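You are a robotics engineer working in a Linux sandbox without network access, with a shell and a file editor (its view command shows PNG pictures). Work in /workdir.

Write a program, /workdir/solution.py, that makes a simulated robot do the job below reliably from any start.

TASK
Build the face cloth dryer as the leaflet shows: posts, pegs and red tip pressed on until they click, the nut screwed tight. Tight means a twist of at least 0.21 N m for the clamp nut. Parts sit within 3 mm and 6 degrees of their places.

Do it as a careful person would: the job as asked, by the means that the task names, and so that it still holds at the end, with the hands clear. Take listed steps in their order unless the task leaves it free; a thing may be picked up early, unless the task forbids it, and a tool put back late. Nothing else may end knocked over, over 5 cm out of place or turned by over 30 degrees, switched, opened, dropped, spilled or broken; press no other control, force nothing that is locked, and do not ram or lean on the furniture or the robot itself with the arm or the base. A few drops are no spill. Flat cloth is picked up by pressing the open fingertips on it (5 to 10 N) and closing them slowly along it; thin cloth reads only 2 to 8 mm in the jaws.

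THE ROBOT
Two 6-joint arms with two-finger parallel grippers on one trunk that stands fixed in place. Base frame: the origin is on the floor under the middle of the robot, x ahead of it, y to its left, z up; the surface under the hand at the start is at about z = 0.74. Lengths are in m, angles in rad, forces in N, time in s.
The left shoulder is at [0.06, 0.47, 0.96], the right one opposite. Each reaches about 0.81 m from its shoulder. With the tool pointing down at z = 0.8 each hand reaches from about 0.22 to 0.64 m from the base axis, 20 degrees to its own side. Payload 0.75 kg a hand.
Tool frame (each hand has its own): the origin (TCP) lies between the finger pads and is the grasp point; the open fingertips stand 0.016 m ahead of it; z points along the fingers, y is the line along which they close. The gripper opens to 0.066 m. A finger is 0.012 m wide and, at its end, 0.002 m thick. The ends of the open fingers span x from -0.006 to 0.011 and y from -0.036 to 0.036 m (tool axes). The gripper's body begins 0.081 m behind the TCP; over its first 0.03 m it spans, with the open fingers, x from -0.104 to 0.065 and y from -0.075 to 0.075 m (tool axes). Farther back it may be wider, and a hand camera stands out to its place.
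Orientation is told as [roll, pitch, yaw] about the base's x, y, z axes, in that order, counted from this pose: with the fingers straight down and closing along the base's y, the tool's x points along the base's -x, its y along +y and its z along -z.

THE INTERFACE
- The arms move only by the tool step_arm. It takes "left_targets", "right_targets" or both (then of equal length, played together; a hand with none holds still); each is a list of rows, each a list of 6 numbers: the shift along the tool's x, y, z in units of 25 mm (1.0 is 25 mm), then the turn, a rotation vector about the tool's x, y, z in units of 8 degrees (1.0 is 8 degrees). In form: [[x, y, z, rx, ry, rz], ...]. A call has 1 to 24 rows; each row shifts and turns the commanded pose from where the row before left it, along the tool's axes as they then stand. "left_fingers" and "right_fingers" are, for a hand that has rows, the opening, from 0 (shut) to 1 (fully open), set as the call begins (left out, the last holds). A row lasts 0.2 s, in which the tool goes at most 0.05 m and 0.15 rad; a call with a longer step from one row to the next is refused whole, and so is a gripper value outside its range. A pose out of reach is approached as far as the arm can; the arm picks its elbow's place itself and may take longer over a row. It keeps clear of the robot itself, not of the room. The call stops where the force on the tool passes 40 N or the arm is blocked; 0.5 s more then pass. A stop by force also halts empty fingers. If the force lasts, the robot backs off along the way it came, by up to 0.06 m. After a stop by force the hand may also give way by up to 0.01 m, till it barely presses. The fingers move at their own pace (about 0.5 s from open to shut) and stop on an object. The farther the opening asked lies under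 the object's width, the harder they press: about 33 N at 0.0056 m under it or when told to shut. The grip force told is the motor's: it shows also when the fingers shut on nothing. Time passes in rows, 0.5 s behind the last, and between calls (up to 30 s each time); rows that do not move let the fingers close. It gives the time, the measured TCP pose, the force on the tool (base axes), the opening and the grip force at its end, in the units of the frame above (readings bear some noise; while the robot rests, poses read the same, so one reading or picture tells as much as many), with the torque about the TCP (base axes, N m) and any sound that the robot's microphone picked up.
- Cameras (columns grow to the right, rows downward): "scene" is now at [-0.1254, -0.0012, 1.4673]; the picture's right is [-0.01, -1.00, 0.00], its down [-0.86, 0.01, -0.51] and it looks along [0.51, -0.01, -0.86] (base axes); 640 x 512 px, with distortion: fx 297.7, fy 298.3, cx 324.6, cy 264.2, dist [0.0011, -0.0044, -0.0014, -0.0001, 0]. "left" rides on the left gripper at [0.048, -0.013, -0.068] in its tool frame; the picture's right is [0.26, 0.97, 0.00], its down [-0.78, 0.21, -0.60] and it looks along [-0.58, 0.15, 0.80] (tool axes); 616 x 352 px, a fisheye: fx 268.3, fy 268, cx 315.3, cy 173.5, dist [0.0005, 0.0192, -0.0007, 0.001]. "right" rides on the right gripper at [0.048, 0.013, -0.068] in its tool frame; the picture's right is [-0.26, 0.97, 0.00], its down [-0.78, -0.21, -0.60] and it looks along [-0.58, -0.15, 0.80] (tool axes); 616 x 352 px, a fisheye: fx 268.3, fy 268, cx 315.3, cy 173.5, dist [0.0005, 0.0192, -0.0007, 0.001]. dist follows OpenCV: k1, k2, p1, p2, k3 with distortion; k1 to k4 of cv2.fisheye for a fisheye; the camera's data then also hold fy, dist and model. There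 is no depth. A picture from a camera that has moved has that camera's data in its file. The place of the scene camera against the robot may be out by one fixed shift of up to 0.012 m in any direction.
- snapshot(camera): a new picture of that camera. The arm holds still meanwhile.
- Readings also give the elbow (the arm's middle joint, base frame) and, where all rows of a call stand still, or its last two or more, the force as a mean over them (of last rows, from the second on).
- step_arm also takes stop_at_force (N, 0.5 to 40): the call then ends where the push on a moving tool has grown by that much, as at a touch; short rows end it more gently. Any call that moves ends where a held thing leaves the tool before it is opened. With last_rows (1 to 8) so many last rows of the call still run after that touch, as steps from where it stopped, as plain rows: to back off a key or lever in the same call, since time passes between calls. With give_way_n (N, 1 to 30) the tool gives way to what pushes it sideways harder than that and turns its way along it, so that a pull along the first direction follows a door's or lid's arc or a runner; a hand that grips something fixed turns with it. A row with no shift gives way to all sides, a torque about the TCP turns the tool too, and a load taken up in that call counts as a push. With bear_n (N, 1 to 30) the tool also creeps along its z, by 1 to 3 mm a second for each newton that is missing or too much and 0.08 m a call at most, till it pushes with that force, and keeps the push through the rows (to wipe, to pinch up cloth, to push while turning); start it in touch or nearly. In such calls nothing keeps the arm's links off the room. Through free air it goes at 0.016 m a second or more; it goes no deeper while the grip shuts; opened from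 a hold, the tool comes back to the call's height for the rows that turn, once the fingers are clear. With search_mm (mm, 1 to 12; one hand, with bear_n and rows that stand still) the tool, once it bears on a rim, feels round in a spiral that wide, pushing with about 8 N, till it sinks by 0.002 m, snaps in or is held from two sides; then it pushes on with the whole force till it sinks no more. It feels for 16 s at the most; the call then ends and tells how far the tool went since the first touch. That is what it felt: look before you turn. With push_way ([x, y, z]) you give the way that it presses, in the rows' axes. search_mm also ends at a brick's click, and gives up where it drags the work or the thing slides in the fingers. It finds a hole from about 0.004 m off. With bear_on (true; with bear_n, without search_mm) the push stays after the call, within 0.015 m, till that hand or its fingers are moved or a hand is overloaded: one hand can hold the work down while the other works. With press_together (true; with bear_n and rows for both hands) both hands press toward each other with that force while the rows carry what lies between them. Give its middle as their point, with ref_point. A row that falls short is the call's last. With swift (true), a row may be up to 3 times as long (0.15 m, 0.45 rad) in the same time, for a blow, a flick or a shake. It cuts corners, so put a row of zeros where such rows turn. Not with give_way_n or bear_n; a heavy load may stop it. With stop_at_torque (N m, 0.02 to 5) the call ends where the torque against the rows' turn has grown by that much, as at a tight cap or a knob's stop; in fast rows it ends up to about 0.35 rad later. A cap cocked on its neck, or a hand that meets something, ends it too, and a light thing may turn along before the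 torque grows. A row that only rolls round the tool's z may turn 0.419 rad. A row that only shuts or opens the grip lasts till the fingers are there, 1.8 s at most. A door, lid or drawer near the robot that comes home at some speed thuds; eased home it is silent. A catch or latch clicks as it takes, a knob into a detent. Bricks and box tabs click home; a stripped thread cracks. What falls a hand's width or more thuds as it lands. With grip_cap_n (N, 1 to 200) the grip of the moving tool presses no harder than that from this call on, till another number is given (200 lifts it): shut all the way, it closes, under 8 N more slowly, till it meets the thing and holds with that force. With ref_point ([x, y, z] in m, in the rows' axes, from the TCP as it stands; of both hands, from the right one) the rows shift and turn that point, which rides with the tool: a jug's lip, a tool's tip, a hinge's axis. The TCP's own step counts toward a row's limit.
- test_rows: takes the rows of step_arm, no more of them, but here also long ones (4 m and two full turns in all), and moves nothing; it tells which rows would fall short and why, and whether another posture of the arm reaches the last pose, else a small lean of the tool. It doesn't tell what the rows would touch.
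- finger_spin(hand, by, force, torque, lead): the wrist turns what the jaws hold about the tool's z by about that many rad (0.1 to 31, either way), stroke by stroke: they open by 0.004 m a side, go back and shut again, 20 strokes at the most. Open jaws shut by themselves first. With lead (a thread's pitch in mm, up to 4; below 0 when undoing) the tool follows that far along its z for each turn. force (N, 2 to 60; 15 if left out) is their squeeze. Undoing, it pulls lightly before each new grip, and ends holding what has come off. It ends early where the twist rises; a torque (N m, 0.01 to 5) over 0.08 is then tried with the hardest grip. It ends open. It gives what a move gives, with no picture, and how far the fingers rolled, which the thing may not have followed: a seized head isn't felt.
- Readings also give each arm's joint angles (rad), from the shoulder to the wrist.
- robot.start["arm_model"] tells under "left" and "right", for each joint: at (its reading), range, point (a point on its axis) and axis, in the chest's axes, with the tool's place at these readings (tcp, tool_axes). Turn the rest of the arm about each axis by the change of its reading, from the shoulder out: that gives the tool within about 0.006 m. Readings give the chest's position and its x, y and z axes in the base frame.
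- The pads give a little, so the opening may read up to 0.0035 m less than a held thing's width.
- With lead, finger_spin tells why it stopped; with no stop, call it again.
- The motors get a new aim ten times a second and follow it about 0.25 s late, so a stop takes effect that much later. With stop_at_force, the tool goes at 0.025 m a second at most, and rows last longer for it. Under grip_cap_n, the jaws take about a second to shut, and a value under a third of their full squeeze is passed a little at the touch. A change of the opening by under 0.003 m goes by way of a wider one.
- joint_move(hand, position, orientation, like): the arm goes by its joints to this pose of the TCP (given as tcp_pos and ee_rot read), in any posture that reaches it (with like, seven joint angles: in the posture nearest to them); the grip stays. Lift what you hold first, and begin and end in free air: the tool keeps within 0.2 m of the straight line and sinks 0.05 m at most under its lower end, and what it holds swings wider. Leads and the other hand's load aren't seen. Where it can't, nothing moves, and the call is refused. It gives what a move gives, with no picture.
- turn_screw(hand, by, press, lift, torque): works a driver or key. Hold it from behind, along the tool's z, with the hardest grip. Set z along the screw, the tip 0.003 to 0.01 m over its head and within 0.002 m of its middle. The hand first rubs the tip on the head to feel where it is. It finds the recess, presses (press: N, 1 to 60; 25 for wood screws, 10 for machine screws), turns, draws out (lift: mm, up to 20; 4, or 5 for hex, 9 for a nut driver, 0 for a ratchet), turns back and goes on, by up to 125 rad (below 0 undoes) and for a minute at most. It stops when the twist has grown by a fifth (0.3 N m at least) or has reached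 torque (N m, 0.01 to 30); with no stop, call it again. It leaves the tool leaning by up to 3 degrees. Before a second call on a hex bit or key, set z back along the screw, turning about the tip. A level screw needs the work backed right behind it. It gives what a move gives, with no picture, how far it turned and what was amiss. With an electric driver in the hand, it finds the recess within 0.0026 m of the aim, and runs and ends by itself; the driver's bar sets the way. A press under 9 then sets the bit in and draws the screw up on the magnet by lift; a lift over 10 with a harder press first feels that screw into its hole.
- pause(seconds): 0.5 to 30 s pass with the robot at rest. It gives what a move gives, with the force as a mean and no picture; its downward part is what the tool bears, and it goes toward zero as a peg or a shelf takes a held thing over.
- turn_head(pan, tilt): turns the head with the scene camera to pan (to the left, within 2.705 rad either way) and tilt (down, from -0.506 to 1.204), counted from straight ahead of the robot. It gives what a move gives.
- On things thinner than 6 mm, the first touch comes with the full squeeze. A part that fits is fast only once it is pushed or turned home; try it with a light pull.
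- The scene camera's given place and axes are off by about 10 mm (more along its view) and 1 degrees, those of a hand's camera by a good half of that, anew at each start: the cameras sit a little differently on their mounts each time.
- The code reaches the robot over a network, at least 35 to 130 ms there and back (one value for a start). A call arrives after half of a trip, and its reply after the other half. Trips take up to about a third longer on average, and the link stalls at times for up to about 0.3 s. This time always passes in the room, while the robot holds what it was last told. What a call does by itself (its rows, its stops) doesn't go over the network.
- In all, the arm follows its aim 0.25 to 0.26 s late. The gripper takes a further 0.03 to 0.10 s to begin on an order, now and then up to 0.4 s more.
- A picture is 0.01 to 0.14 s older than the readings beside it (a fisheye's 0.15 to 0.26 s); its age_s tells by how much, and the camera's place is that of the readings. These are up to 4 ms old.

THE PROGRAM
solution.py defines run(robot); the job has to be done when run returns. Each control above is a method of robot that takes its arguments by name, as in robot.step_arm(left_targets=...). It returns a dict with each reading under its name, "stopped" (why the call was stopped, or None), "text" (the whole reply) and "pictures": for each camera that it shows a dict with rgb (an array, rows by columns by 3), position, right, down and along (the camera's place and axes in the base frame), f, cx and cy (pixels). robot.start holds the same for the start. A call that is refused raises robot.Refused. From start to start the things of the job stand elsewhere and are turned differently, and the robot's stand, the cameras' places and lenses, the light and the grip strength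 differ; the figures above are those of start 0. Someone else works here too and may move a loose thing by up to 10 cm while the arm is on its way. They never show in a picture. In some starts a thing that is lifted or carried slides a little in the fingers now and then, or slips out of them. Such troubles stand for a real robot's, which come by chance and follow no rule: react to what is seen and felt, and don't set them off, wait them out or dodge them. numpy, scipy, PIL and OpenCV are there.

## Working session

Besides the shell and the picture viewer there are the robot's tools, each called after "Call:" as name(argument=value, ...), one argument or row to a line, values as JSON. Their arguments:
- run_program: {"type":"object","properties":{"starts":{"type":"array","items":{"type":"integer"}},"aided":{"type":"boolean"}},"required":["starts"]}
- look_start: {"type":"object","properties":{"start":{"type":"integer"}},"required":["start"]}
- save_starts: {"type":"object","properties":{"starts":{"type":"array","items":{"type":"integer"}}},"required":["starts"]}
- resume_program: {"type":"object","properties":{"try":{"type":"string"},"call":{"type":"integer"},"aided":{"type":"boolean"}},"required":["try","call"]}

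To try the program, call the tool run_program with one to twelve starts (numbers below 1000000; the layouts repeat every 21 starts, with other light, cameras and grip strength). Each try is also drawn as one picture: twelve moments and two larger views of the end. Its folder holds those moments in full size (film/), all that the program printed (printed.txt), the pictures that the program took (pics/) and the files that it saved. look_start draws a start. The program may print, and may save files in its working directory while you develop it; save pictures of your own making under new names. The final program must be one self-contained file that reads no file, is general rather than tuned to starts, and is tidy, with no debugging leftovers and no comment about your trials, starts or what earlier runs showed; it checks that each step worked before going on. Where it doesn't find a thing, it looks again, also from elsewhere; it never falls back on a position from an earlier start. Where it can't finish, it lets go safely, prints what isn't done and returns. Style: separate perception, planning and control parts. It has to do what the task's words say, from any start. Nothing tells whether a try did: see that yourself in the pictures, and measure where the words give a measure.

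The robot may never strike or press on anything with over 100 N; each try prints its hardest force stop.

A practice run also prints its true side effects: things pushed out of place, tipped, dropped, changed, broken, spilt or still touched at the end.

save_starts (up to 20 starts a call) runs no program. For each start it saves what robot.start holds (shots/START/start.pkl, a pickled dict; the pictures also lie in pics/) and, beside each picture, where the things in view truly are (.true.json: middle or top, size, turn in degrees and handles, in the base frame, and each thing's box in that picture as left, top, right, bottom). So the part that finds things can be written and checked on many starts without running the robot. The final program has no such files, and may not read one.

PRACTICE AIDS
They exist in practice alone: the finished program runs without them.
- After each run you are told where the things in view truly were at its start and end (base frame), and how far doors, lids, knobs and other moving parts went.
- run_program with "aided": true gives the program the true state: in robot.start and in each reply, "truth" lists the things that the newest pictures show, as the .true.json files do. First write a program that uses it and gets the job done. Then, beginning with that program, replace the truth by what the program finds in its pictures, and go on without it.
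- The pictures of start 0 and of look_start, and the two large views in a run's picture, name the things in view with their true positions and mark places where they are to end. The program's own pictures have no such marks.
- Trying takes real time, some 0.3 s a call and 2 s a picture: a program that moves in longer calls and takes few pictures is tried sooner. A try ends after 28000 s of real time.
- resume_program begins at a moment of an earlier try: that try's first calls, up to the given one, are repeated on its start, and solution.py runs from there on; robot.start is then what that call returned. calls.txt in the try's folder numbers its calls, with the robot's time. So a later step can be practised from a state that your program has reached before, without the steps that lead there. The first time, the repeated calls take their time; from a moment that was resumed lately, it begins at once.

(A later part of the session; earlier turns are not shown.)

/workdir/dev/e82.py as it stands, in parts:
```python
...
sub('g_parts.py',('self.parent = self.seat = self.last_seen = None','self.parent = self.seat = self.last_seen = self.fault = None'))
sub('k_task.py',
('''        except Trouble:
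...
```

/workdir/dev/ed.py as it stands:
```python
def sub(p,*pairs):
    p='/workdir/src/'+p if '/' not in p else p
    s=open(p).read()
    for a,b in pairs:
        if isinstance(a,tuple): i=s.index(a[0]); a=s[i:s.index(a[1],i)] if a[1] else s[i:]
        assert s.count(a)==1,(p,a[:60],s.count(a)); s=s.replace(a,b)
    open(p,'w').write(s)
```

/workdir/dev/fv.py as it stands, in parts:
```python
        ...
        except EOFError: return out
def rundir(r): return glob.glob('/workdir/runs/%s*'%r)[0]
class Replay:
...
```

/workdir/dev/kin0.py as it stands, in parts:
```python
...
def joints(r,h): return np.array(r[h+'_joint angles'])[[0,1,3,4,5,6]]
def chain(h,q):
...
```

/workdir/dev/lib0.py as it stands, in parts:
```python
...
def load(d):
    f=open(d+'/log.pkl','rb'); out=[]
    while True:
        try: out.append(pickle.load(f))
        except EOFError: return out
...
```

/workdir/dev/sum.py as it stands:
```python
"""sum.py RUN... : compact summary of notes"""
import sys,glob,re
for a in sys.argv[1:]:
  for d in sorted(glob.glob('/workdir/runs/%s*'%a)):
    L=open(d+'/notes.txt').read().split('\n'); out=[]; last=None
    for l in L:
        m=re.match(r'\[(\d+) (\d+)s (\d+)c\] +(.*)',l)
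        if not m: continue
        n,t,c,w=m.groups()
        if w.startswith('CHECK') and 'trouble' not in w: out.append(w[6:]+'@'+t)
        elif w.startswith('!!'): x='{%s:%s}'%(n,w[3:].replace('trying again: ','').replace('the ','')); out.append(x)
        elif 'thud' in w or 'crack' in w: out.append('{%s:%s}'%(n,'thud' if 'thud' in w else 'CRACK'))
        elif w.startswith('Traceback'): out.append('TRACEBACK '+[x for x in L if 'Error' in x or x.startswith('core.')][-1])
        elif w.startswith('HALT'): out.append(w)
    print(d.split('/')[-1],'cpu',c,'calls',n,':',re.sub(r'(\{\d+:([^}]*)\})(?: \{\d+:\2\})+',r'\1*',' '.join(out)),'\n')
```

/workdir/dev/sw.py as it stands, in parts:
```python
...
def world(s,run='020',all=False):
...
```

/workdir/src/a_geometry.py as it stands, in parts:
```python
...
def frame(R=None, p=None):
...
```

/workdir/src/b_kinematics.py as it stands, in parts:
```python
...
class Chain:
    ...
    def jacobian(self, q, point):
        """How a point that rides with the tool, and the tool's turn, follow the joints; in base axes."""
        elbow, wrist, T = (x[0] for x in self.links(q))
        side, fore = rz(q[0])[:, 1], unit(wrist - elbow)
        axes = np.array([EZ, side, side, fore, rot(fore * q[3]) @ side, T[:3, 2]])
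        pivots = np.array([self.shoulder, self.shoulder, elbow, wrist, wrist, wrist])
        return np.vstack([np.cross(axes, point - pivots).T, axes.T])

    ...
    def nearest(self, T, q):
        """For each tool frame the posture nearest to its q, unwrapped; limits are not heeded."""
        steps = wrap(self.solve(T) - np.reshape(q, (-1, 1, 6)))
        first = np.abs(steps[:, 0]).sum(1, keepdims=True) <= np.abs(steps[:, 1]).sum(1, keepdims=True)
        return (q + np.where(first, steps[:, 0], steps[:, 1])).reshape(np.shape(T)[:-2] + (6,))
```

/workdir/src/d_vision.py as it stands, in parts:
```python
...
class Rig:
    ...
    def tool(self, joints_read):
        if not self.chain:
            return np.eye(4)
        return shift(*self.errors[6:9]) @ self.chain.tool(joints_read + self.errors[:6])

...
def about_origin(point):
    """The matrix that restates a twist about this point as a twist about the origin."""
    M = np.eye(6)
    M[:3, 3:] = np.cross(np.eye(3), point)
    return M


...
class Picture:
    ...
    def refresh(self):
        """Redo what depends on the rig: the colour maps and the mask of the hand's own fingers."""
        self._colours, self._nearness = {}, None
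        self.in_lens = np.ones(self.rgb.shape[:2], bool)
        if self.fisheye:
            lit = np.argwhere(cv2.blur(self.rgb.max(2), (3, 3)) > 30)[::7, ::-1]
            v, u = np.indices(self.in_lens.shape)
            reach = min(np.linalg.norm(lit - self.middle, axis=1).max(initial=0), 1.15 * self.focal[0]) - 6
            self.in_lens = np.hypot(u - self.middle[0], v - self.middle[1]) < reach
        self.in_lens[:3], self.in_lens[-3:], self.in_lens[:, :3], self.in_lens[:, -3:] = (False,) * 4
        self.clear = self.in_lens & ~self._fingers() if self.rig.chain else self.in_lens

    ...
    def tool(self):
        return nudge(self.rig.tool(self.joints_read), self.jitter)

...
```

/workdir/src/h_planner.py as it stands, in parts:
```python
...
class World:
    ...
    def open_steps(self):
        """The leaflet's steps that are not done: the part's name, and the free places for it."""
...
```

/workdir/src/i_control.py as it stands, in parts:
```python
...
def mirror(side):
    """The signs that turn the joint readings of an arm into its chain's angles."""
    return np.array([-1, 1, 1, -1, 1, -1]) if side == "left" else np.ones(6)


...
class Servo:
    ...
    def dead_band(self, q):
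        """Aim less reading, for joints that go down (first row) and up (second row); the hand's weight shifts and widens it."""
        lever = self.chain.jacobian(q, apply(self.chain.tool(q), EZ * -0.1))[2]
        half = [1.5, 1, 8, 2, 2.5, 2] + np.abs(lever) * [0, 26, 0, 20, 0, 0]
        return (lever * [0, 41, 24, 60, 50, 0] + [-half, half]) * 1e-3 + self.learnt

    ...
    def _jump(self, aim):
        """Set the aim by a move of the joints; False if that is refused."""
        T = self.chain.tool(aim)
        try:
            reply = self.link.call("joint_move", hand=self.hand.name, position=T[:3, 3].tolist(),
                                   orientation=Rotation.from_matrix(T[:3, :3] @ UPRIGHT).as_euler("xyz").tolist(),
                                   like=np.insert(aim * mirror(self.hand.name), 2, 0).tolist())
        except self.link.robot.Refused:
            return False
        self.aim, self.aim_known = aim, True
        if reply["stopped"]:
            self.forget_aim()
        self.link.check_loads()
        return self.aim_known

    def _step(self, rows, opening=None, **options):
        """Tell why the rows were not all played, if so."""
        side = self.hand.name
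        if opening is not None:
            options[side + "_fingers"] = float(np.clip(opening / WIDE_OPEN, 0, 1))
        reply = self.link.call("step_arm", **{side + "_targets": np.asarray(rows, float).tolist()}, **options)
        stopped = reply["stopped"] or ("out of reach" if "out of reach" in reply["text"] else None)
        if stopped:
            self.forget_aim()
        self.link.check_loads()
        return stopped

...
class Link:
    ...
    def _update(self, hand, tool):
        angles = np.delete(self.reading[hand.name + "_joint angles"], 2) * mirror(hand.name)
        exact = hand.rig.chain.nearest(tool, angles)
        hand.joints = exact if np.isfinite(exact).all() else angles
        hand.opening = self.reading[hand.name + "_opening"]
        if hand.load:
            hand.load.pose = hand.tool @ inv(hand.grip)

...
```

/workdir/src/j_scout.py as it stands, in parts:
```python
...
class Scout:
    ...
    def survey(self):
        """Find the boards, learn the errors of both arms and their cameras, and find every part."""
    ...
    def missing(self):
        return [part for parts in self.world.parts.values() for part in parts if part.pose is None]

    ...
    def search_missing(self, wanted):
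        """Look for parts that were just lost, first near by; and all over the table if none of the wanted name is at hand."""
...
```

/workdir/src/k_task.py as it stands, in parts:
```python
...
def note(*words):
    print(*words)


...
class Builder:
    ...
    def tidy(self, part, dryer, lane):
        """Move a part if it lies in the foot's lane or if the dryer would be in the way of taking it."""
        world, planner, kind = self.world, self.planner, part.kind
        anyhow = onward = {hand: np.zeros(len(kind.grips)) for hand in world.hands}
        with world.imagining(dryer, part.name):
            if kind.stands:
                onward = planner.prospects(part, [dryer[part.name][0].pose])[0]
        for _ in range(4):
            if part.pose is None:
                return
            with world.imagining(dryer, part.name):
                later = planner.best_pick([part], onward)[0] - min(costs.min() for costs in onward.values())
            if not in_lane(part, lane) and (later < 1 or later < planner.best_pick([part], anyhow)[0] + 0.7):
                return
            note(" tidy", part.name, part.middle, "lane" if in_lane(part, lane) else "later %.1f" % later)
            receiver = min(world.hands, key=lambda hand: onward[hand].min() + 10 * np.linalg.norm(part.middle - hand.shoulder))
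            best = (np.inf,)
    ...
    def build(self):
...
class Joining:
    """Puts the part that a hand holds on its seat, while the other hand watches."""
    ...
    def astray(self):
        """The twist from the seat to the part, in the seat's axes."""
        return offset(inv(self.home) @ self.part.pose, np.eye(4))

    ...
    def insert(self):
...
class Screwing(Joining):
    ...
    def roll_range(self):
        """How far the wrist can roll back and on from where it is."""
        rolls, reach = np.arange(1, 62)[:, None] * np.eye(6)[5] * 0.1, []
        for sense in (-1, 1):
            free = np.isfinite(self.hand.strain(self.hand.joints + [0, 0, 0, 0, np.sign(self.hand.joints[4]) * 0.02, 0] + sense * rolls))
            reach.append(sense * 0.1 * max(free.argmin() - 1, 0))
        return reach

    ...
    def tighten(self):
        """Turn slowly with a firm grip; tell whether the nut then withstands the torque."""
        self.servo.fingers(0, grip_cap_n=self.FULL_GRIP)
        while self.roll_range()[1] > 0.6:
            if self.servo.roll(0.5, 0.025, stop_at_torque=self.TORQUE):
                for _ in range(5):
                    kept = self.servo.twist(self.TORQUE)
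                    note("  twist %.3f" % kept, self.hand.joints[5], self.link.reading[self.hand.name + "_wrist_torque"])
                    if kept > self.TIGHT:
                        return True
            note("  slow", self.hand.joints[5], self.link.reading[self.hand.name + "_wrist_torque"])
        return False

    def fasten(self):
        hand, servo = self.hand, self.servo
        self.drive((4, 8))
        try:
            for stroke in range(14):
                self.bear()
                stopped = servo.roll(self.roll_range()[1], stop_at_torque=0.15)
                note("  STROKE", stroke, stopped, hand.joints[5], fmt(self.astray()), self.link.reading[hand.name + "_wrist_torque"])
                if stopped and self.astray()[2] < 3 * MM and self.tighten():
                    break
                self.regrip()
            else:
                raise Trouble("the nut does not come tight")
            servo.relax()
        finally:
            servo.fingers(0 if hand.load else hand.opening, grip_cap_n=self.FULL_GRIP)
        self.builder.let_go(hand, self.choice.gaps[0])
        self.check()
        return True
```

Call:
run_program(
  starts=[2,4,5,6],
)

```text
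start 2: the program ran to its end; ended at 88 s after 44 calls; force stops 0; side effects: none; picture: runs/024_start2/film.png
truly, at the start (base frame, m): dryer foot middle [0.493, -0.015, 0.758], turned -90.0 degrees; drip dish middle [0.627, 0.374, 0.757], turned 7.0 degrees; arm hub middle [0.662, 0.069, 0.758], turned 69.0 degrees; dryer arm middle [0.367, -0.32, 0.753], turned -80.0 degrees; dryer arm middle [0.349, -0.036, 0.745], turned -66.0 degrees; dryer arm middle [0.532, -0.345, 0.753], turned 151.0 degrees; dryer arm middle [0.462, -0.198, 0.753], turned -55.0 degrees; dryer arm middle [0.333, -0.158, 0.745], turned -178.0 degrees; dryer arm middle [0.279, -0.27, 0.745], turned -78.0 degrees; hub cover middle [0.603, 0.19, 0.756], turned 176.0 degrees; short post middle [0.418, 0.385, 0.814], turned -90.0 degrees; post coupler middle [0.281, 0.248, 0.759], turned 131.0 degrees; threaded post middle [0.418, 0.325, 0.829], turned -90.0 degrees; hanging peg middle [0.499, -0.423, 0.755], turned 74.0 degrees; hanging peg middle [0.471, -0.15, 0.747], turned 29.0 degrees; hanging peg middle [0.617, -0.276, 0.755], turned -131.0 degrees
truly, at the end (base frame, m): dryer foot middle [0.493, -0.015, 0.758], turned -90.0 degrees; drip dish middle [0.627, 0.374, 0.757], turned 7.0 degrees; arm hub middle [0.662, 0.069, 0.758], turned 69.0 degrees; dryer arm middle [0.367, -0.32, 0.753], turned -80.0 degrees; dryer arm middle [0.349, -0.036, 0.745], turned -66.0 degrees; dryer arm middle [0.532, -0.345, 0.753], turned 151.0 degrees; dryer arm middle [0.462, -0.198, 0.753], turned -55.0 degrees; dryer arm middle [0.333, -0.158, 0.745], turned -178.0 degrees; dryer arm middle [0.279, -0.27, 0.745], turned -78.0 degrees; hub cover middle [0.603, 0.19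, 0.756], turned 176.0 degrees; short post middle [0.418, 0.385, 0.814], turned -90.0 degrees; post coupler middle [0.281, 0.248, 0.759], turned 131.0 degrees; threaded post middle [0.418, 0.325, 0.829], turned -90.0 degrees; hanging peg middle [0.499, -0.423, 0.755], turned 74.0 degrees; hanging peg middle [0.471, -0.15, 0.747], turned 29.0 degrees; hanging peg middle [0.617, -0.276, 0.755], turned -131.0 degrees
oints_read + self.errors[:6])
                                           ~~~~~~~~~~~~~~~~~~~^^^^^^^^^^^^^^^^^^^^^^^^^^^^^^^
TypeError: Chain.jacobian() missing 1 required positional argument: 'point'

open: [('dish', 1), ('short post', 1)]

start 4: the program ran to its end; ended at 84 s after 43 calls; force stops 0; side effects: none; picture: runs/024_start4/film.png
truly, at the start (base frame, m): dryer foot middle [0.51, -0.103, 0.758], turned -88.0 degrees; drip dish middle [0.596, 0.273, 0.757], turned -176.0 degrees; arm hub middle [0.604, 0.056, 0.766], turned 157.0 degrees; dryer arm middle [0.345, -0.135, 0.745], turned 107.0 degrees; dryer arm middle [0.304, -0.319, 0.753], turned -37.0 degrees; dryer arm middle [0.522, -0.521, 0.753], turned -79.0 degrees; dryer arm middle [0.288, -0.45, 0.745], turned -80.0 degrees; dryer arm middle [0.343, -0.371, 0.753], turned 3.0 degrees; dryer arm middle [0.44, -0.253, 0.745], turned -154.0 degrees; hub cover middle [0.331, 0.0, 0.748], turned 123.0 degrees; short post middle [0.418, 0.285, 0.814], turned -90.0 degrees; post coupler middle [0.322, 0.375, 0.759], turned 121.0 degrees; threaded post middle [0.418, 0.225, 0.829], turned -90.0 degrees; hanging peg middle [0.27, -0.167, 0.747], turned -39.0 degrees; hanging peg middle [0.357, -0.528, 0.755], turned 76.0 degrees; hanging peg middle [0.545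, -0.448, 0.755], turned 82.0 degrees
truly, at the end (base frame, m): dryer foot middle [0.51, -0.103, 0.758], turned -88.0 degrees; drip dish middle [0.596, 0.273, 0.757], turned -176.0 degrees; arm hub middle [0.604, 0.056, 0.766], turned 157.0 degrees; dryer arm middle [0.345, -0.135, 0.745], turned 107.0 degrees; dryer arm middle [0.304, -0.319, 0.753], turned -37.0 degrees; dryer arm middle [0.522, -0.521, 0.753], turned -79.0 degrees; dryer arm middle [0.288, -0.45, 0.745], turned -80.0 degrees; dryer arm middle [0.343, -0.371, 0.753], turned 3.0 degrees; dryer arm middle [0.44, -0.253, 0.745], turned -154.0 degrees; hub cover middle [0.331, 0.0, 0.748], turned 123.0 degrees; short post middle [0.418, 0.285, 0.814], turned -90.0 degrees; post coupler middle [0.322, 0.375, 0.759], turned 121.0 degrees; threaded post middle [0.418, 0.225, 0.829], turned -90.0 degrees; hanging peg middle [0.27, -0.167, 0.747], turned -39.0 degrees; hanging peg middle [0.357, -0.528, 0.755], turned 76.0 degrees; hanging peg middle [0.545, -0.448, 0.755], turned 82.0 degrees
oints_read + self.errors[:6])
                                           ~~~~~~~~~~~~~~~~~~~^^^^^^^^^^^^^^^^^^^^^^^^^^^^^^^
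TypeError: Chain.jacobian() missing 1 required positional argument: 'point'

open: [('dish', 1), ('short post', 1)]

start 5: the program ran to its end; ended at 86 s after 46 calls; force stops 0; side effects: none; picture: runs/024_start5/film.png
truly, at the start (base frame, m): dryer foot middle [0.521, -0.012, 0.758], turned 98.0 degrees; drip dish middle [0.563, 0.342, 0.757], turned -91.0 degrees; arm hub middle [0.631, 0.198, 0.766], turned -89.0 degrees; dryer arm middle [0.579, -0.329, 0.753], turned -89.0 degrees; dryer arm middle [0.597, -0.206, 0.766], turned 136.0 degrees; dryer arm middle [0.341, 0.024, 0.745], turned 11.0 degrees; dryer arm middle [0.314, -0.26, 0.753], turned 173.0 degrees; dryer arm middle [0.505, -0.135, 0.745], turned -169.0 degrees; dryer arm middle [0.417, -0.272, 0.753], turned 66.0 degrees; hub cover middle [0.369, 0.156, 0.756], turned 111.0 degrees; short post middle [0.439, 0.388, 0.814], turned -91.0 degrees; post coupler middle [0.474, 0.466, 0.759], turned -178.0 degrees; threaded post middle [0.438, 0.328, 0.829], turned -91.0 degrees; hanging peg middle [0.357, -0.117, 0.747], turned 142.0 degrees; hanging peg middle [0.547, -0.455, 0.752], turned 35.0 degrees; hanging peg middle [0.474, -0.379, 0.78], turned 60.0 degrees
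truly, at the end (base frame, m): dryer foot middle [0.521, -0.012, 0.758], turned 98.0 degrees; drip dish middle [0.563, 0.342, 0.757], turned -91.0 degrees; arm hub middle [0.631, 0.198, 0.766], turned -89.0 degrees; dryer arm middle [0.579, -0.329, 0.753], turned -89.0 degrees; dryer arm middle [0.597, -0.206, 0.766], turned 136.0 degrees; dryer arm middle [0.341, 0.024, 0.745], turned 11.0 degrees; dryer arm middle [0.314, -0.26, 0.753], turned 173.0 degrees; dryer arm middle [0.505, -0.135, 0.745], turned -169.0 degrees; dryer arm middle [0.417, -0.272, 0.753], turned 66.0 degrees; hub cover middle [0.369, 0.156, 0.756], turned 111.0 degrees; short post middle [0.439, 0.388, 0.814], turned -91.0 degrees; post coupler middle [0.474, 0.466, 0.759], turned -178.0 degrees; threaded post middle [0.438, 0.328, 0.829], turned -91.0 degrees; hanging peg middle [0.357, -0.117, 0.747], turned 142.0 degrees; hanging peg middle [0.547, -0.455, 0.752], turned 35.0 degrees; hanging peg middle [0.474, -0.379, 0.78], turned 60.0 degrees
oints_read + self.errors[:6])
                                           ~~~~~~~~~~~~~~~~~~~^^^^^^^^^^^^^^^^^^^^^^^^^^^^^^^
TypeError: Chain.jacobian() missing 1 required positional argument: 'point'

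open: [('dish', 1), ('short post', 1)]

start 6: the program ran to its end; ended at 90 s after 48 calls; force stops 0; side effects: none; picture: runs/024_start6/film.png
truly, at the start (base frame, m): dryer foot middle [0.454, 0.017, 0.758], turned -92.0 degrees; drip dish middle [0.599, 0.411, 0.757], turned -92.0 degrees; arm hub middle [0.636, 0.016, 0.758], turned 139.0 degrees; dryer arm middle [0.333, -0.252, 0.766], turned -90.0 degrees; dryer arm middle [0.309, 0.0, 0.745], turned 73.0 degrees; dryer arm middle [0.424, -0.244, 0.753], turned -176.0 degrees; dryer arm middle [0.325, -0.125, 0.745], turned 90.0 degrees; dryer arm middle [0.512, -0.153, 0.748], turned 24.0 degrees; dryer arm middle [0.593, -0.252, 0.766], turned -90.0 degrees; hub cover middle [0.501, 0.201, 0.756], turned -94.0 degrees; short post middle [0.427, 0.42, 0.814], turned -91.0 degrees; post coupler middle [0.554, 0.303, 0.767], turned 29.0 degrees; threaded post middle [0.427, 0.36, 0.829], turned -91.0 degrees; hanging peg middle [0.623, -0.36, 0.753], turned 138.0 degrees; hanging peg middle [0.29, -0.441, 0.75], turned 42.0 degrees; hanging peg middle [0.412, -0.462, 0.75], turned -51.0 degrees
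truly, at the end (base frame, m): dryer foot middle [0.454, 0.017, 0.758], turned -92.0 degrees; drip dish middle [0.599, 0.411, 0.757], turned -92.0 degrees; arm hub middle [0.636, 0.016, 0.758], turned 139.0 degrees; dryer arm middle [0.333, -0.252, 0.766], turned -90.0 degrees; dryer arm middle [0.309, 0.0, 0.745], turned 73.0 degrees; dryer arm middle [0.424, -0.244, 0.753], turned -176.0 degrees; dryer arm middle [0.325, -0.125, 0.745], turned 90.0 degrees; dryer arm middle [0.512, -0.153, 0.748], turned 24.0 degrees; dryer arm middle [0.593, -0.252, 0.766], turned -90.0 degrees; hub cover middle [0.501, 0.201, 0.756], turned -94.0 degrees; short post middle [0.427, 0.42, 0.814], turned -91.0 degrees; post coupler middle [0.554, 0.303, 0.767], turned 29.0 degrees; threaded post middle [0.427, 0.36, 0.829], turned -91.0 degrees; hanging peg middle [0.623, -0.36, 0.753], turned 138.0 degrees; hanging peg middle [0.29, -0.441, 0.75], turned 42.0 degrees; hanging peg middle [0.412, -0.462, 0.75], turned -51.0 degrees
oints_read + self.errors[:6])
                                           ~~~~~~~~~~~~~~~~~~~^^^^^^^^^^^^^^^^^^^^^^^^^^^^^^^
TypeError: Chain.jacobian() missing 1 required positional argument: 'point'

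open: [('dish', 1), ('short post', 1)]
```

```bash
cd /workdir/dev; grep -n "jacobian" ../src/*.py | cut -c1-170; grep -n "def motion\|jacobian" -B6 -A6 ../src/d_vision.py | head -40; cat all.sh; sed -n 1,30p sr.py
```

```text
../src/b_kinematics.py:44:    def jacobian(self, q, point):
../src/d_vision.py:39:            tool[:, :6] = about_origin(T[:3, 3]) @ self.chain.jacobian(joints_read + self.errors[:6])
../src/i_control.py:47:        lever = self.chain.jacobian(q, apply(self.chain.tool(q), EZ * -0.1))[2]
../src/i_control.py:154:        effects = weights[:, None] * self.chain.jacobian(hand.joints, apply(hand.tool, point))
../src/i_control.py:183:        effects = self.chain.jacobian(q, point)
33-
34-    def sensitivity(self, joints_read):
35-        """How the tool and the camera move with the errors: twists about the base's origin."""
36-        tool, camera = np.zeros((6, 15)), np.zeros((6, 15))
37-        T = self.tool(joints_read)
38-        if self.chain:
39:            tool[:, :6] = about_origin(T[:3, 3]) @ self.chain.jacobian(joints_read + self.errors[:6])
40-            tool[:3, 6:9] = np.eye(3)
41-        camera[:, 9:] = about_origin((T @ self.mount)[:3, 3]) @ np.kron(np.eye(2), T[:3, :3])
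42-        return tool, tool + camera
43-
44-
45-def about_origin(point):
export OMP_NUM_THREADS=1
timeout 570 python sr.py 020_start1 020_start2 020_start3 020_start4 020_start5 020_start6 > /tmp/sr1.txt 2>&1 &
timeout 570 python sr.py 020_start7 020_start8 020_start9 020_start10 020_start11 020_start12 > /tmp/sr2.txt 2>&1; wait; cat /tmp/sr1.txt /tmp/sr2.txt
"""offline replay of a logged survey: sr.py RUN... ; saves /workdir/v/world_N.pkl"""
from fv import *
import resource, json
def replay(d,tours=1,pics_only=False):
    L=load(d); B=Builder(Fake(L[0][2])); W=B.world; S=B.scout; H={h.name:h for h in W.hands}; pics=[]; scene=None
    for n,k,r in L[1:]:
        if 'left_tcp_pos' in r:
            B.link.reading=r
            for h in W.hands: B.link._update(h,shift(*-np.median(B.link.biases[h],0))@tool_read(r,h.name))
        elif k['camera']=='scene': scene=r['pictures']['scene']
        else:
            h=H[k['camera']]; data=r['pictures'][h.name]; B.link._learn_bias(h,data); pics.append(Picture(data,h.rig,h.joints,h.opening,h.other.bodies()))
            if len(pics)>=26: break
    n=next((i for i in range(1,len(pics)) if pics[i].rig is H['left'].rig and pics[i-1].rig is not pics[i].rig),len(pics)); n=min(n,int(os.environ.get('NP',14)))
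    B.mover.travel=lambda *a,**k:None; B.link.scene_picture=lambda *a:Picture(scene,Rig(camera_frame(scene)))
    S._tour=lambda *a:pics[:n]; S.search_missing=lambda:None
    for h in W.hands: h.joints=h.rest
    S.survey(); return B,pics[:n],pics[n:]
def truth(s):
    out={}
    for f in glob.glob(f'/workdir/shots/{s%21}/pics/*.true.json'):
        j=json.load(open(f)); j=j if isinstance(j,list) else j.get('things',j)
        for t in j: out[tuple(t['centre'])]=t['name']
    return out
NAMES={'dryer foot':'foot','drip dish':'dish','arm hub':'hub','dryer arm':'arm','hub cover':'cover','post coupler':'coupler','hanging peg':'peg','clamp nut':'nut'}
if __name__=='__main__':
  for run in sys.argv[1:]:
    d=rundir(run+'/'[:0]) if not os.path.isdir('/workdir/runs/'+run) else '/workdir/runs/'+run; s=int(d.split('start')[-1]); t=time.time(); B,pics,more=replay(d); W=B.world
    bad=[]; errs=[]
    for m,n in truth(s).items():
```

```bash
cd /workdir/dev; python - <<'E'
from ed import sub
sub('d_vision.py',('about_origin(T[:3, 3]) @ self.chain.jacobian(joints_read + self.errors[:6])','self.chain.jacobian(joints_read + self.errors[:6], -self.errors[6:9])'))
E
cat > fake.py <<'E'
"""fake.py RUN [few]: replays a logged survey, then drives the real control code on a crude contact-free robot"""
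from harness import *
class Sim:
    class Refused(Exception): pass
    def __init__(s,d): s.L=load(d); s.start=s.L[0][2]; s.i=1; s.live=False; s.t=0; s.rng=np.random.default_rng(1); s.width=0; s.strokes=0
    def go_live(s,B):
        s.live=True; s.B=B; s.q={h.name:h.joints.copy() for h in B.world.hands}; s.aim={h.name:B.servos[h].aim.copy() for h in B.world.hands}; s.op={h.name:h.opening for h in B.world.hands}; s.H={h.name:h for h in B.world.hands}
        for h in B.world.hands: B.link.biases[h]=[np.zeros(3)]
    def band(s,h,q):
        sv=s.B.servos[s.H[h]]; return sv.dead_band(q)-sv.learnt+np.array([1,-2,3,1,-1,1])*1e-3
    def move(s,h,aim,noise):
        s.aim[h]=aim; d,u=s.band(h,s.q[h]); s.q[h]=np.clip(s.q[h],aim+noise-u,aim+noise-d)
    def reply(s,**k):
        r=dict(stopped=None,text='',time=s.t); r.update(k)
        for h,H in s.H.items():
            T=H.rig.chain.tool(s.q[h]); r.update({h+'_tcp_pos':T[:3,3],h+'_ee_rot':Rotation.from_matrix(T[:3,:3]@UPRIGHT).as_euler('xyz'),h+'_opening':s.op[h],h+'_joint angles':np.insert(s.q[h]*mirror(h),2,0),h+'_wrist_torque':[0,0,0]})
        return r
    def __getattr__(s,name):
        def f(**k):
            if not s.live:
                n,_,r=s.L[s.i]; s.i+=1; assert n==name,(n,name); return r
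            noise=s.rng.normal(size=6)*1.5e-3
            if name=='joint_move':
                h=k['hand']; s.t+=.8; s.move(h,np.delete(k['like'],2)*mirror(h),noise); return s.reply()
            h='left' if 'left_targets' in k else 'right'; rows=np.array(k[h+'_targets']); ch=s.H[h].rig.chain; stopped=None
            assert len(rows)<=24 and np.isfinite(rows).all()
            if 'stop_at_torque' in k:
                s.strokes+=1
                if s.strokes>2: rows=rows[:2]; stopped='torque'
            for r in rows:
                assert np.linalg.norm(r[:3])*.025<=.05 and np.linalg.norm(r[3:])*8*DEG<=(.15 if np.any(r[:5]) else .419),r
                s.move(h,ch.nearest(ch.tool(s.aim[h])@frame(rot(r[3:]*8*DEG),r[:3]*.025),s.aim[h]),noise)
            if h+'_fingers' in k: s.op[h]=k[h+'_fingers']*.066 or s.width
            s.t+=.6+.2*len(rows); return s.reply(stopped=stopped,heard='snap' if len(rows)==12 and s.B.near_home() else None)
        return f
if __name__=='__main__':
    os.chdir('/tmp'); R=Sim(glob.glob('/workdir/runs/%s*'%sys.argv[1])[0]); B=Builder(R); W=B.world; out=open('/workdir/v/fake.txt','w',buffering=1)
    core.note=lambda *w:print('[%.0fs]'%R.t,*w,file=out); core.print=lambda *w:core.note('!!',*w); core.extra=lambda r:None
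    B.scout._search=lambda *a:None; B.scout.survey(); W.surveyed=True; R.go_live(B); print('missing',[p.name for p in B.scout.missing()])
    scene=B.scout.overview; B.link.scene_picture=lambda rig:scene; B.link.picture=lambda h:None; B.scout.measure=lambda p,d,**k:[.9]*len(d)
    c=B.close_on
    def close_on(hand,part,g,w,*a): R.width=w; return c(hand,part,g,w,*a)
    B.close_on=close_on; J=[None]; i0=Joining.__init__
    def init(s,*a): i0(s,*a); J[0]=s
    Joining.__init__=init; B.near_home=lambda:J[0] and J[0].kind.clicks and J[0].astray()[2]<6*MM
    def check(s): s.part.pose=s.home
    Joining.check=check
    if len(sys.argv)>2:
        core.STEPS[5]=('arm','hub',STEPS[5][2][::3]); o=W.open_steps
        W.open_steps=lambda:[(n,q) for n,p in o() for q in [[x for x in p if n!='peg' or x[0].parent]] if q]
    B.PATIENCE=4; B.scout.search_missing('dish'); B.build(); print(R.t,[(n,len(p)) for n,p in W.open_steps()])
E
timeout 550 python fake.py 024_start2 few 2>&1 | tail -8; grep '!!\|board' /workdir/v/fake.txt | head; grep -A14 "grip short" /workdir/v/fake.txt | cut -c1-120; grep -A22 "grip nut" /workdir/v/fake.txt | cut -c1-120 | tail -14
```

```text
missing []
2436.600000000019 []
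[0s]  board board 0.0010535112546343761 (np.float64(0.7045812617890531), 486) (np.float64(0.7075309751836305), 486)
[0s]  board rack 0.0013338671308199546 (np.float64(0.7586640888869749), 1449) (np.float64(0.7400556143970102), 1449)
[2253s] !! trying again: the nut does not come tight
[2266s]  board board 0.0010535112546343761 (np.float64(0.7223780128157149), 453) (np.float64(0.7255138743305328), 453)
[2266s]  board rack 0.0013338671308199546 (np.float64(0.7586640888869749), 1449) (np.float64(0.7400556143970102), 1449)
[111s]   grip short post left miss [-0.7 -0.3  0.6] width 19.0/19.0
[112s]   direct 0.19 handover 2.28
[122s]   joint [0.9 0.9] [0. 0. 0. 0. 0. 0.] [0. 0. 0. 0. 0. 0.] astray [-0.7  0.  41.4  0.  -0.1 -0.2]
[123s]   joint [0.9 0.9] [0. 0. 0. 0. 0. 0.] [0. 0. 0. 0. 0. 0.] astray [-0.7 -0.  29.  -0.  -0.1 -0.1]
[125s]   hover   [-0.2  0.5 25.2  0.2 -0.2 -0. ]
[126s]   touch   [ 0.1  1.2 18.6  0.6 -0.5 -0. ]
[129s]   push  4 [ 1.6 -1.1 16.8  0.  -0.2  0. ]
[132s]   push  4 [ 1.1  2.9  5.3  0.6 -0.4 -0.2]
[135s]   push  4 [ 1.7  1.3 -4.3  0.4 -0.4 -0.1]
[138s]  pick coupler 0.02 left [[0.01, 0.03]]
[146s]   look coupler 0.90 [0. 0. 0. 0. 0. 0.]
[150s]   grip coupler left miss [-0.6 -0.6 -0.1] width 26.8/26.8
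[161s]   joint [0.9 0.9] [0. 0. 0. 0. 0. 0.] [0. 0. 0. 0. 0. 0.] astray [ 0.1  0.1 35.9 -0.1 -0.   0.3]
[162s]   joint [0.9 0.9] [0. 0. 0. 0. 0. 0.] [0. 0. 0. 0. 0. 0.] astray [ 1.3 -0.5 22.8 -0.  -0.1 -0.1]
[166s]   hover   [-0.2 -0.3 19.1 -0.1  0.7 -0.2]
[457s]   STROKE 0 None 2.033497366827354 [   1.    -4.5  -11.6   -1.4    0.5 -115. ] [0, 0, 0]
[461s]   joint [0.9 0.9] [0. 0. 0. 0. 0. 0.] [0. 0. 0. 0. 0. 0.] astray [   0.9   -4.3  -11.6   -1.4    0.5 -114.9]
[465s]   regrip [ 0.   0.2 -0.6 -0.  -0.3  0. ] 31.0
[469s]   STROKE 1 None 2.042975854902878 [  1.9   3.  -13.3  -1.1  -0.1  15.9] [0, 0, 0]
[474s]   joint [0.9 0.9] [0. 0. 0. 0. 0. 0.] [0. 0. 0. 0. 0. 0.] astray [  1.5   3.  -13.3  -1.1  -0.   15.9]
[477s]   regrip [ 0.3  0.4 -0.7 -0.3 -0.   0.1] 31.0
[479s]   STROKE 2 torque -1.3113981359403322 [  3.6   0.8 -14.4  -1.2   0.5 -26.8] [0, 0, 0]
[483s]   twist 0.015 -1.241112159201054 [0, 0, 0]
[484s]   twist 0.000 -1.2166932345041526 [0, 0, 0]
[486s]   twist -0.052 -1.18838652595977 [0, 0, 0]
[487s]   twist 0.031 -1.166240000065089 [0, 0, 0]
[488s]   twist 0.008 -1.1423604433689585 [0, 0, 0]
[488s]   slow -1.1423604433689585 [0, 0, 0]
[491s]   twist -0.007 -1.0693072434312243 [0, 0, 0]
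```

```bash
cd /workdir/dev; python - <<'E'
from ed import sub
sub('k_task.py',
('''        while self.roll_range()[1] > 0.6:
            if self.servo.roll''','''        for _ in range(4):
            if self.roll_range()[1] > 0.6 and self.servo.roll'''),
('for stroke in range(14):','for stroke in range(12):'))
E
```

```text
(no output)
```

Call:
run_program(
  starts=[2,4,5,6],
)

```text
start 2: the program ran to its end; ended at 1451 s after 1138 calls; force stops 0; side effects: none; picture: runs/025_start2/film.png
truly, at the start (base frame, m): dryer foot middle [0.493, -0.015, 0.758], turned -90.0 degrees; drip dish middle [0.627, 0.374, 0.757], turned 7.0 degrees; arm hub middle [0.662, 0.069, 0.758], turned 69.0 degrees; dryer arm middle [0.367, -0.32, 0.753], turned -80.0 degrees; dryer arm middle [0.349, -0.036, 0.745], turned -66.0 degrees; dryer arm middle [0.532, -0.345, 0.753], turned 151.0 degrees; dryer arm middle [0.462, -0.198, 0.753], turned -55.0 degrees; dryer arm middle [0.333, -0.158, 0.745], turned -178.0 degrees; dryer arm middle [0.279, -0.27, 0.745], turned -78.0 degrees; hub cover middle [0.603, 0.19, 0.756], turned 176.0 degrees; short post middle [0.418, 0.385, 0.814], turned -90.0 degrees; post coupler middle [0.281, 0.248, 0.759], turned 131.0 degrees; threaded post middle [0.418, 0.325, 0.829], turned -90.0 degrees; hanging peg middle [0.499, -0.423, 0.755], turned 74.0 degrees; hanging peg middle [0.471, -0.15, 0.747], turned 29.0 degrees; hanging peg middle [0.617, -0.276, 0.755], turned -131.0 degrees
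truly, at the end (base frame, m): dryer foot middle [0.345, 0.066, 0.758], turned -85.0 degrees; drip dish middle [0.345, 0.066, 0.761], turned -45.0 degrees; arm hub middle [0.345, 0.066, 1.002], turned 30.0 degrees; dryer arm middle [0.367, -0.32, 0.753], turned -80.0 degrees; dryer arm middle [0.468, -0.243, 0.76], turned -178.0 degrees; dryer arm middle [0.532, -0.345, 0.753], turned 151.0 degrees; dryer arm middle [0.464, -0.198, 0.753], turned -54.0 degrees; dryer arm middle [0.333, -0.158, 0.745], turned -178.0 degrees; dryer arm middle [0.279, -0.27, 0.745], turned -78.0 degrees; hub cover middle [0.601, 0.192, 0.756], turned 176.0 degrees; short post middle [0.345, 0.066, 0.821], turned -86.0 degrees; post coupler middle [0.345, 0.066, 0.89], turned 152.0 degrees; threaded post middle [0.345, 0.066, 0.973], turned 90.0 degrees; hanging peg middle [0.499, -0.423, 0.755], turned 74.0 degrees; hanging peg middle [0.471, -0.15, 0.747], turned 29.0 degrees; hanging peg middle [0.617, -0.276, 0.755], turned -132.0 degrees
open: [('arm', 2), ('cover', 1)]

start 4: the program ran to its end; ended at 1143 s after 761 calls; force stops 0; side effects: dryer nut is still touched; picture: runs/025_start4/film.png
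truly, at the start (base frame, m): dryer foot middle [0.51, -0.103, 0.758], turned -88.0 degrees; drip dish middle [0.596, 0.273, 0.757], turned -176.0 degrees; arm hub middle [0.604, 0.056, 0.766], turned 157.0 degrees; dryer arm middle [0.345, -0.135, 0.745], turned 107.0 degrees; dryer arm middle [0.304, -0.319, 0.753], turned -37.0 degrees; dryer arm middle [0.522, -0.521, 0.753], turned -79.0 degrees; dryer arm middle [0.288, -0.45, 0.745], turned -80.0 degrees; dryer arm middle [0.343, -0.371, 0.753], turned 3.0 degrees; dryer arm middle [0.44, -0.253, 0.745], turned -154.0 degrees; hub cover middle [0.331, 0.0, 0.748], turned 123.0 degrees; short post middle [0.418, 0.285, 0.814], turned -90.0 degrees; post coupler middle [0.322, 0.375, 0.759], turned 121.0 degrees; threaded post middle [0.418, 0.225, 0.829], turned -90.0 degrees; hanging peg middle [0.27, -0.167, 0.747], turned -39.0 degrees; hanging peg middle [0.357, -0.528, 0.755], turned 76.0 degrees; hanging peg middle [0.545, -0.448, 0.755], turned 82.0 degrees
truly, at the end (base frame, m): dryer foot middle [0.34, -0.086, 0.758], turned -88.0 degrees; drip dish middle [0.339, -0.086, 0.761], turned 145.0 degrees; arm hub middle [0.34, -0.087, 1.028], turned 151.0 degrees; dryer arm middle [0.471, -0.355, 0.753], turned 0.0 degrees; dryer arm middle [0.341, -0.162, 1.031], turned -89.0 degrees; dryer arm middle [0.523, -0.521, 0.753], turned -79.0 degrees; dryer arm middle [0.288, -0.45, 0.745], turned -80.0 degrees; dryer arm middle [0.343, -0.371, 0.753], turned 3.0 degrees; dryer arm middle [0.339, -0.011, 1.032], turned 91.0 degrees; hub cover middle [0.339, -0.087, 1.049], turned -169.0 degrees; short post middle [0.34, -0.086, 0.821], turned -88.0 degrees; post coupler middle [0.34, -0.086, 0.89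], turned -89.0 degrees; threaded post middle [0.34, -0.086, 0.999], turned 151.0 degrees; hanging peg middle [0.455, -0.507, 0.755], turned 5.0 degrees; hanging peg middle [0.357, -0.528, 0.755], turned 76.0 degrees; hanging peg middle [0.546, -0.448, 0.755], turned 82.0 degrees
^^^^^^^^^^^^^^^^^^^^^^^^
  File "/workdir/src/i_control.py", line 294, in _plan
    raise Trouble(f"there is no free way for the {hand.name} arm")
core.Trouble: there is no free way for the right arm

open: [('nut', 1), ('red tip', 1)]

start 5: the program ran to its end; ended at 1437 s after 858 calls; force stops 0; side effects: none; picture: runs/025_start5/film.png
truly, at the start (base frame, m): dryer foot middle [0.521, -0.012, 0.758], turned 98.0 degrees; drip dish middle [0.563, 0.342, 0.757], turned -91.0 degrees; arm hub middle [0.631, 0.198, 0.766], turned -89.0 degrees; dryer arm middle [0.579, -0.329, 0.753], turned -89.0 degrees; dryer arm middle [0.597, -0.206, 0.766], turned 136.0 degrees; dryer arm middle [0.341, 0.024, 0.745], turned 11.0 degrees; dryer arm middle [0.314, -0.26, 0.753], turned 173.0 degrees; dryer arm middle [0.505, -0.135, 0.745], turned -169.0 degrees; dryer arm middle [0.417, -0.272, 0.753], turned 66.0 degrees; hub cover middle [0.369, 0.156, 0.756], turned 111.0 degrees; short post middle [0.439, 0.388, 0.814], turned -91.0 degrees; post coupler middle [0.474, 0.466, 0.759], turned -178.0 degrees; threaded post middle [0.438, 0.328, 0.829], turned -91.0 degrees; hanging peg middle [0.357, -0.117, 0.747], turned 142.0 degrees; hanging peg middle [0.547, -0.455, 0.752], turned 35.0 degrees; hanging peg middle [0.474, -0.379, 0.78], turned 60.0 degrees
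truly, at the end (base frame, m): dryer foot middle [0.353, 0.069, 0.758], turned 102.0 degrees; drip dish middle [0.353, 0.069, 0.761], turned -125.0 degrees; arm hub middle [0.353, 0.069, 1.002], turned -141.0 degrees; dryer arm middle [0.579, -0.329, 0.753], turned -89.0 degrees; dryer arm middle [0.597, -0.206, 0.766], turned 136.0 degrees; dryer arm middle [0.443, 0.284, 0.753], turned -179.0 degrees; dryer arm middle [0.314, -0.26, 0.753], turned 173.0 degrees; dryer arm middle [0.341, 0.143, 1.005], turned 99.0 degrees; dryer arm middle [0.365, -0.006, 1.005], turned -81.0 degrees; hub cover middle [0.344, 0.065, 1.046], turned 136.0 degrees; short post middle [0.353, 0.069, 0.821], turned -82.0 degrees; post coupler middle [0.353, 0.069, 0.89], turned 159.0 degrees; threaded post middle [0.353, 0.069, 0.973], turned 159.0 degrees; hanging peg middle [0.357, -0.117, 0.747], turned 142.0 degrees; hanging peg middle [0.547, -0.455, 0.752], turned 35.0 degrees; hanging peg middle [0.474, -0.379, 0.78], turned 60.0 degrees
open: [('cover', 1), ('nut', 1)]

start 6: the program ran to its end; ended at 1470 s after 1012 calls; force stops 0; side effects: dryer joint is still touched; picture: runs/025_start6/film.png
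truly, at the start (base frame, m): dryer foot middle [0.454, 0.017, 0.758], turned -92.0 degrees; drip dish middle [0.599, 0.411, 0.757], turned -92.0 degrees; arm hub middle [0.636, 0.016, 0.758], turned 139.0 degrees; dryer arm middle [0.333, -0.252, 0.766], turned -90.0 degrees; dryer arm middle [0.309, 0.0, 0.745], turned 73.0 degrees; dryer arm middle [0.424, -0.244, 0.753], turned -176.0 degrees; dryer arm middle [0.325, -0.125, 0.745], turned 90.0 degrees; dryer arm middle [0.512, -0.153, 0.748], turned 24.0 degrees; dryer arm middle [0.593, -0.252, 0.766], turned -90.0 degrees; hub cover middle [0.501, 0.201, 0.756], turned -94.0 degrees; short post middle [0.427, 0.42, 0.814], turned -91.0 degrees; post coupler middle [0.554, 0.303, 0.767], turned 29.0 degrees; threaded post middle [0.427, 0.36, 0.829], turned -91.0 degrees; hanging peg middle [0.623, -0.36, 0.753], turned 138.0 degrees; hanging peg middle [0.29, -0.441, 0.75], turned 42.0 degrees; hanging peg middle [0.412, -0.462, 0.75], turned -51.0 degrees
truly, at the end (base frame, m): dryer foot middle [0.353, 0.093, 0.758], turned -88.0 degrees; drip dish middle [0.353, 0.093, 0.761], turned -147.0 degrees; arm hub middle [0.636, 0.016, 0.758], turned 139.0 degrees; dryer arm middle [0.333, -0.252, 0.766], turned -90.0 degrees; dryer arm middle [0.479, 0.379, 0.753], turned -90.0 degrees; dryer arm middle [0.424, -0.244, 0.753], turned -176.0 degrees; dryer arm middle [0.325, -0.125, 0.745], turned 90.0 degrees; dryer arm middle [0.512, -0.153, 0.748], turned 24.0 degrees; dryer arm middle [0.593, -0.252, 0.766], turned -90.0 degrees; hub cover middle [0.501, 0.201, 0.756], turned -94.0 degrees; short post middle [0.353, 0.093, 0.821], turned -93.0 degrees; post coupler middle [0.352, 0.093, 0.926],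 turned 68.0 degrees; threaded post middle [0.427, 0.36, 0.829], turned -91.0 degrees; hanging peg middle [0.623, -0.36, 0.753], turned 138.0 degrees; hanging peg middle [0.29, -0.441, 0.75], turned 42.0 degrees; hanging peg middle [0.412, -0.462, 0.75], turned -51.0 degrees
open: [('coupler', 1), ('threaded post', 1)]
```

```bash
cd /workdir/dev; python sum.py 025 | cut -c1-1300; sed -n '/CHECK foot/,/CHECK threadedpost1/p' ../runs/025_start4/notes.txt | cut -d']' -f2- | sed 's/  */ /g; s/joint \(\[[^]]*\]\) \(\[[^]]*\]\) \(\[[^]]*\]\)/J \1/' | cut -c1-90 | head -70
```

```text
025_start2 cpu 118 calls 1138 : survey@88 {204:foot could not be brought to its place}* foot@1155 dish1@1206 shortpost1@1245 coupler1@1285 threadedpost1@1337 hub1@1385 {1117:arm is not where it was seen} HALT time 

025_start4 cpu 168 calls 761 : survey@84 foot@336 dish1@380 shortpost1@424 coupler1@474 threadedpost1@519 hub1@573 {418:arm does not go in} arm1@738 arm2@804 {559:right arm cannot reach there} cover1@954 {758:nut does not come tight} {761:there is no free way for right arm}* TRACEBACK core.Trouble: there is no free way for the right arm 

025_start5 cpu 127 calls 858 : survey@86 foot@208 {119:dish slipped out of left hand} dish1@321 shortpost1@360 coupler1@441 threadedpost1@485 hub1@555 {422:arm does not go in} {437:fingers missed arm} arm1@779 arm2@863 {608:cover slipped out of left hand} {660:no cover is to be found}* HALT time 

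025_start6 cpu 95 calls 1012 : survey@186 foot@313 dish1@354 {276:short post does not go in} shortpost1@488 {375:coupler does not go in}* HALT time 

 CHECK foot
 pick dish 0.34 left [[0.14, 0.01]]
 look dish 0.74 [-0.5 0.2 -0. -0.5 0.2 0. ]
 grip dish left miss [-1.2 -0.3 -0.6] width 38.7/40.6
 J [0.82 0. ] astray [-0.6 1.2 45.3 0. -0.6 -0.4]
 J [0.8 0. ] astray [ 0.2 0.4 31.5 0.1 -0.4 -0.3]
 hover [-0. -0.1 28.4 0.2 0.1 -0.1]
 touch [-0.2 -0.6 22.5 0.3 -0. 0. ]
 push 4 [ 1.8 -0.8 13.1 0.1 -0.2 0.1]
 push 4 [ 1.4 -0.7 -0.3 -0.1 -0.2 -0.1]
 push 8 [ 1.3 -0.8 -0.4 -0. -0.2 -0.1]
 J [0.69 0.9 ] astray [ 0.2 -0.1 -0.1 0.1 -0.1 0.1]
 RESULT dish True clicks 0 [ 0.2 -0.1 -0.1 0.1 -0.1 0.1]
 CHECK dish1
 pick short post 0.34 left [[0.21, 0.17], [0.21, 0.17], [0.21, 0.17]]
 look short post 0.78 [1. 1.7 0.8 0.3 0.1 0.6]
 grip short post left miss [ 0.3 0.6 -0.8] width 18.1/19.0
 direct 0.27 handover 2.12
 J [0.8 0.89] astray [ 3. 0.4 42.4 -0.1 -0.6 -1.5]
 J [0.73 0.88] astray [-1.2 -1.5 27.8 -0.3 -0.2 -0.5]
 hover [-0.2 0.1 26.5 -0.1 -0.5 0.2]
 touch [-0.6 -0.2 21.3 -0.4 -0.3 -0.1]
 push 4 [ 0.4 -4. 9.4 -0.7 0.1 -0.3]
 step_arm ['heard: snap']
 push 4 [-0.3 0.1 0.6 0.1 -0. -0.4]
 J [0.81 0.84] astray [ 0.2 0.5 1.1 0.2 -0.1 -1.9]
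 RESULT short post True clicks 1 [ 0.2 0.5 1.1 0.2 -0.1 -1.9]
 CHECK shortpost1
 pick coupler 0.13 left [[0.04, 0.01]]
 look coupler 0.82 [ 0.2 -0.7 -0.2 -0.3 -0.7 1.2]
 grip coupler left miss [ 0.9 -0.4 -0.5] width 25.7/26.8
 J [0.79 0.88] astray [ 1.3 0.4 35.5 -0.4 0.9 -0.8]
 J [0.73 0.92] astray [ 2.6 -1.8 24. -0.2 -0.7 0.7]
 hover [ 0.1 0. 20.2 0.1 0. 0. ]
 touch [-0.6 -0.9 15. 0.1 -0.1 0.1]
 push 4 [-0.2 -0.7 15. -0.3 0.2 -0.2]
 step_arm ['heard: snap']
 push 9 [ 2.5 1.6 -0.6 0.7 -1.3 -0.2]
 push 4 [ 1.7 1. -0.6 -0. -0.3 -0.3]
 J [0.87 0.86] astray [ 2. 1.2 0.4 0.2 -0.2 0.3]
 RESULT coupler True clicks 1 [ 2. 1.2 0.4 0.2 -0.2 0.3]
 CHECK coupler1
 pick threaded post 0.36 left [[0.19, 0.25], [0.19, 0.25], [0.19, 0.25]]
 look threaded post 0.81 [ 1.5 1.6 0.1 1.2 -0.6 -0.7]
 grip threaded post left miss [ 0.6 -0.3 0.7] width 18.1/19.0
 direct 0.19 handover 1.90
 J [0.82 0.83] astray [-0.4 -2.4 34.1 -2.8 0.3 3.2]
 J [0.79 0.8 ] astray [ 0.5 -1.1 21.5 -0.5 -0.4 -0.7]
 hover [-0.7 -1.5 18. -0.7 -0.6 -0.1]
 touch [-0.5 0.9 15.5 -0.3 -0.6 -0.1]
 push 4 [-0.6 -0.6 10.3 0. 0.1 0.3]
 step_arm ['heard: snap']
 push 4 [-0.4 -0.2 -0.4 -0.1 -0. 0. ]
 J [0.86 0.91] astray [-0.1 0. 0.8 -0.1 0.1 -0.1]
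 RESULT threaded post True clicks 1 [-0.1 0. 0.8 -0.1 0.1 -0.1]
 CHECK threadedpost1
```

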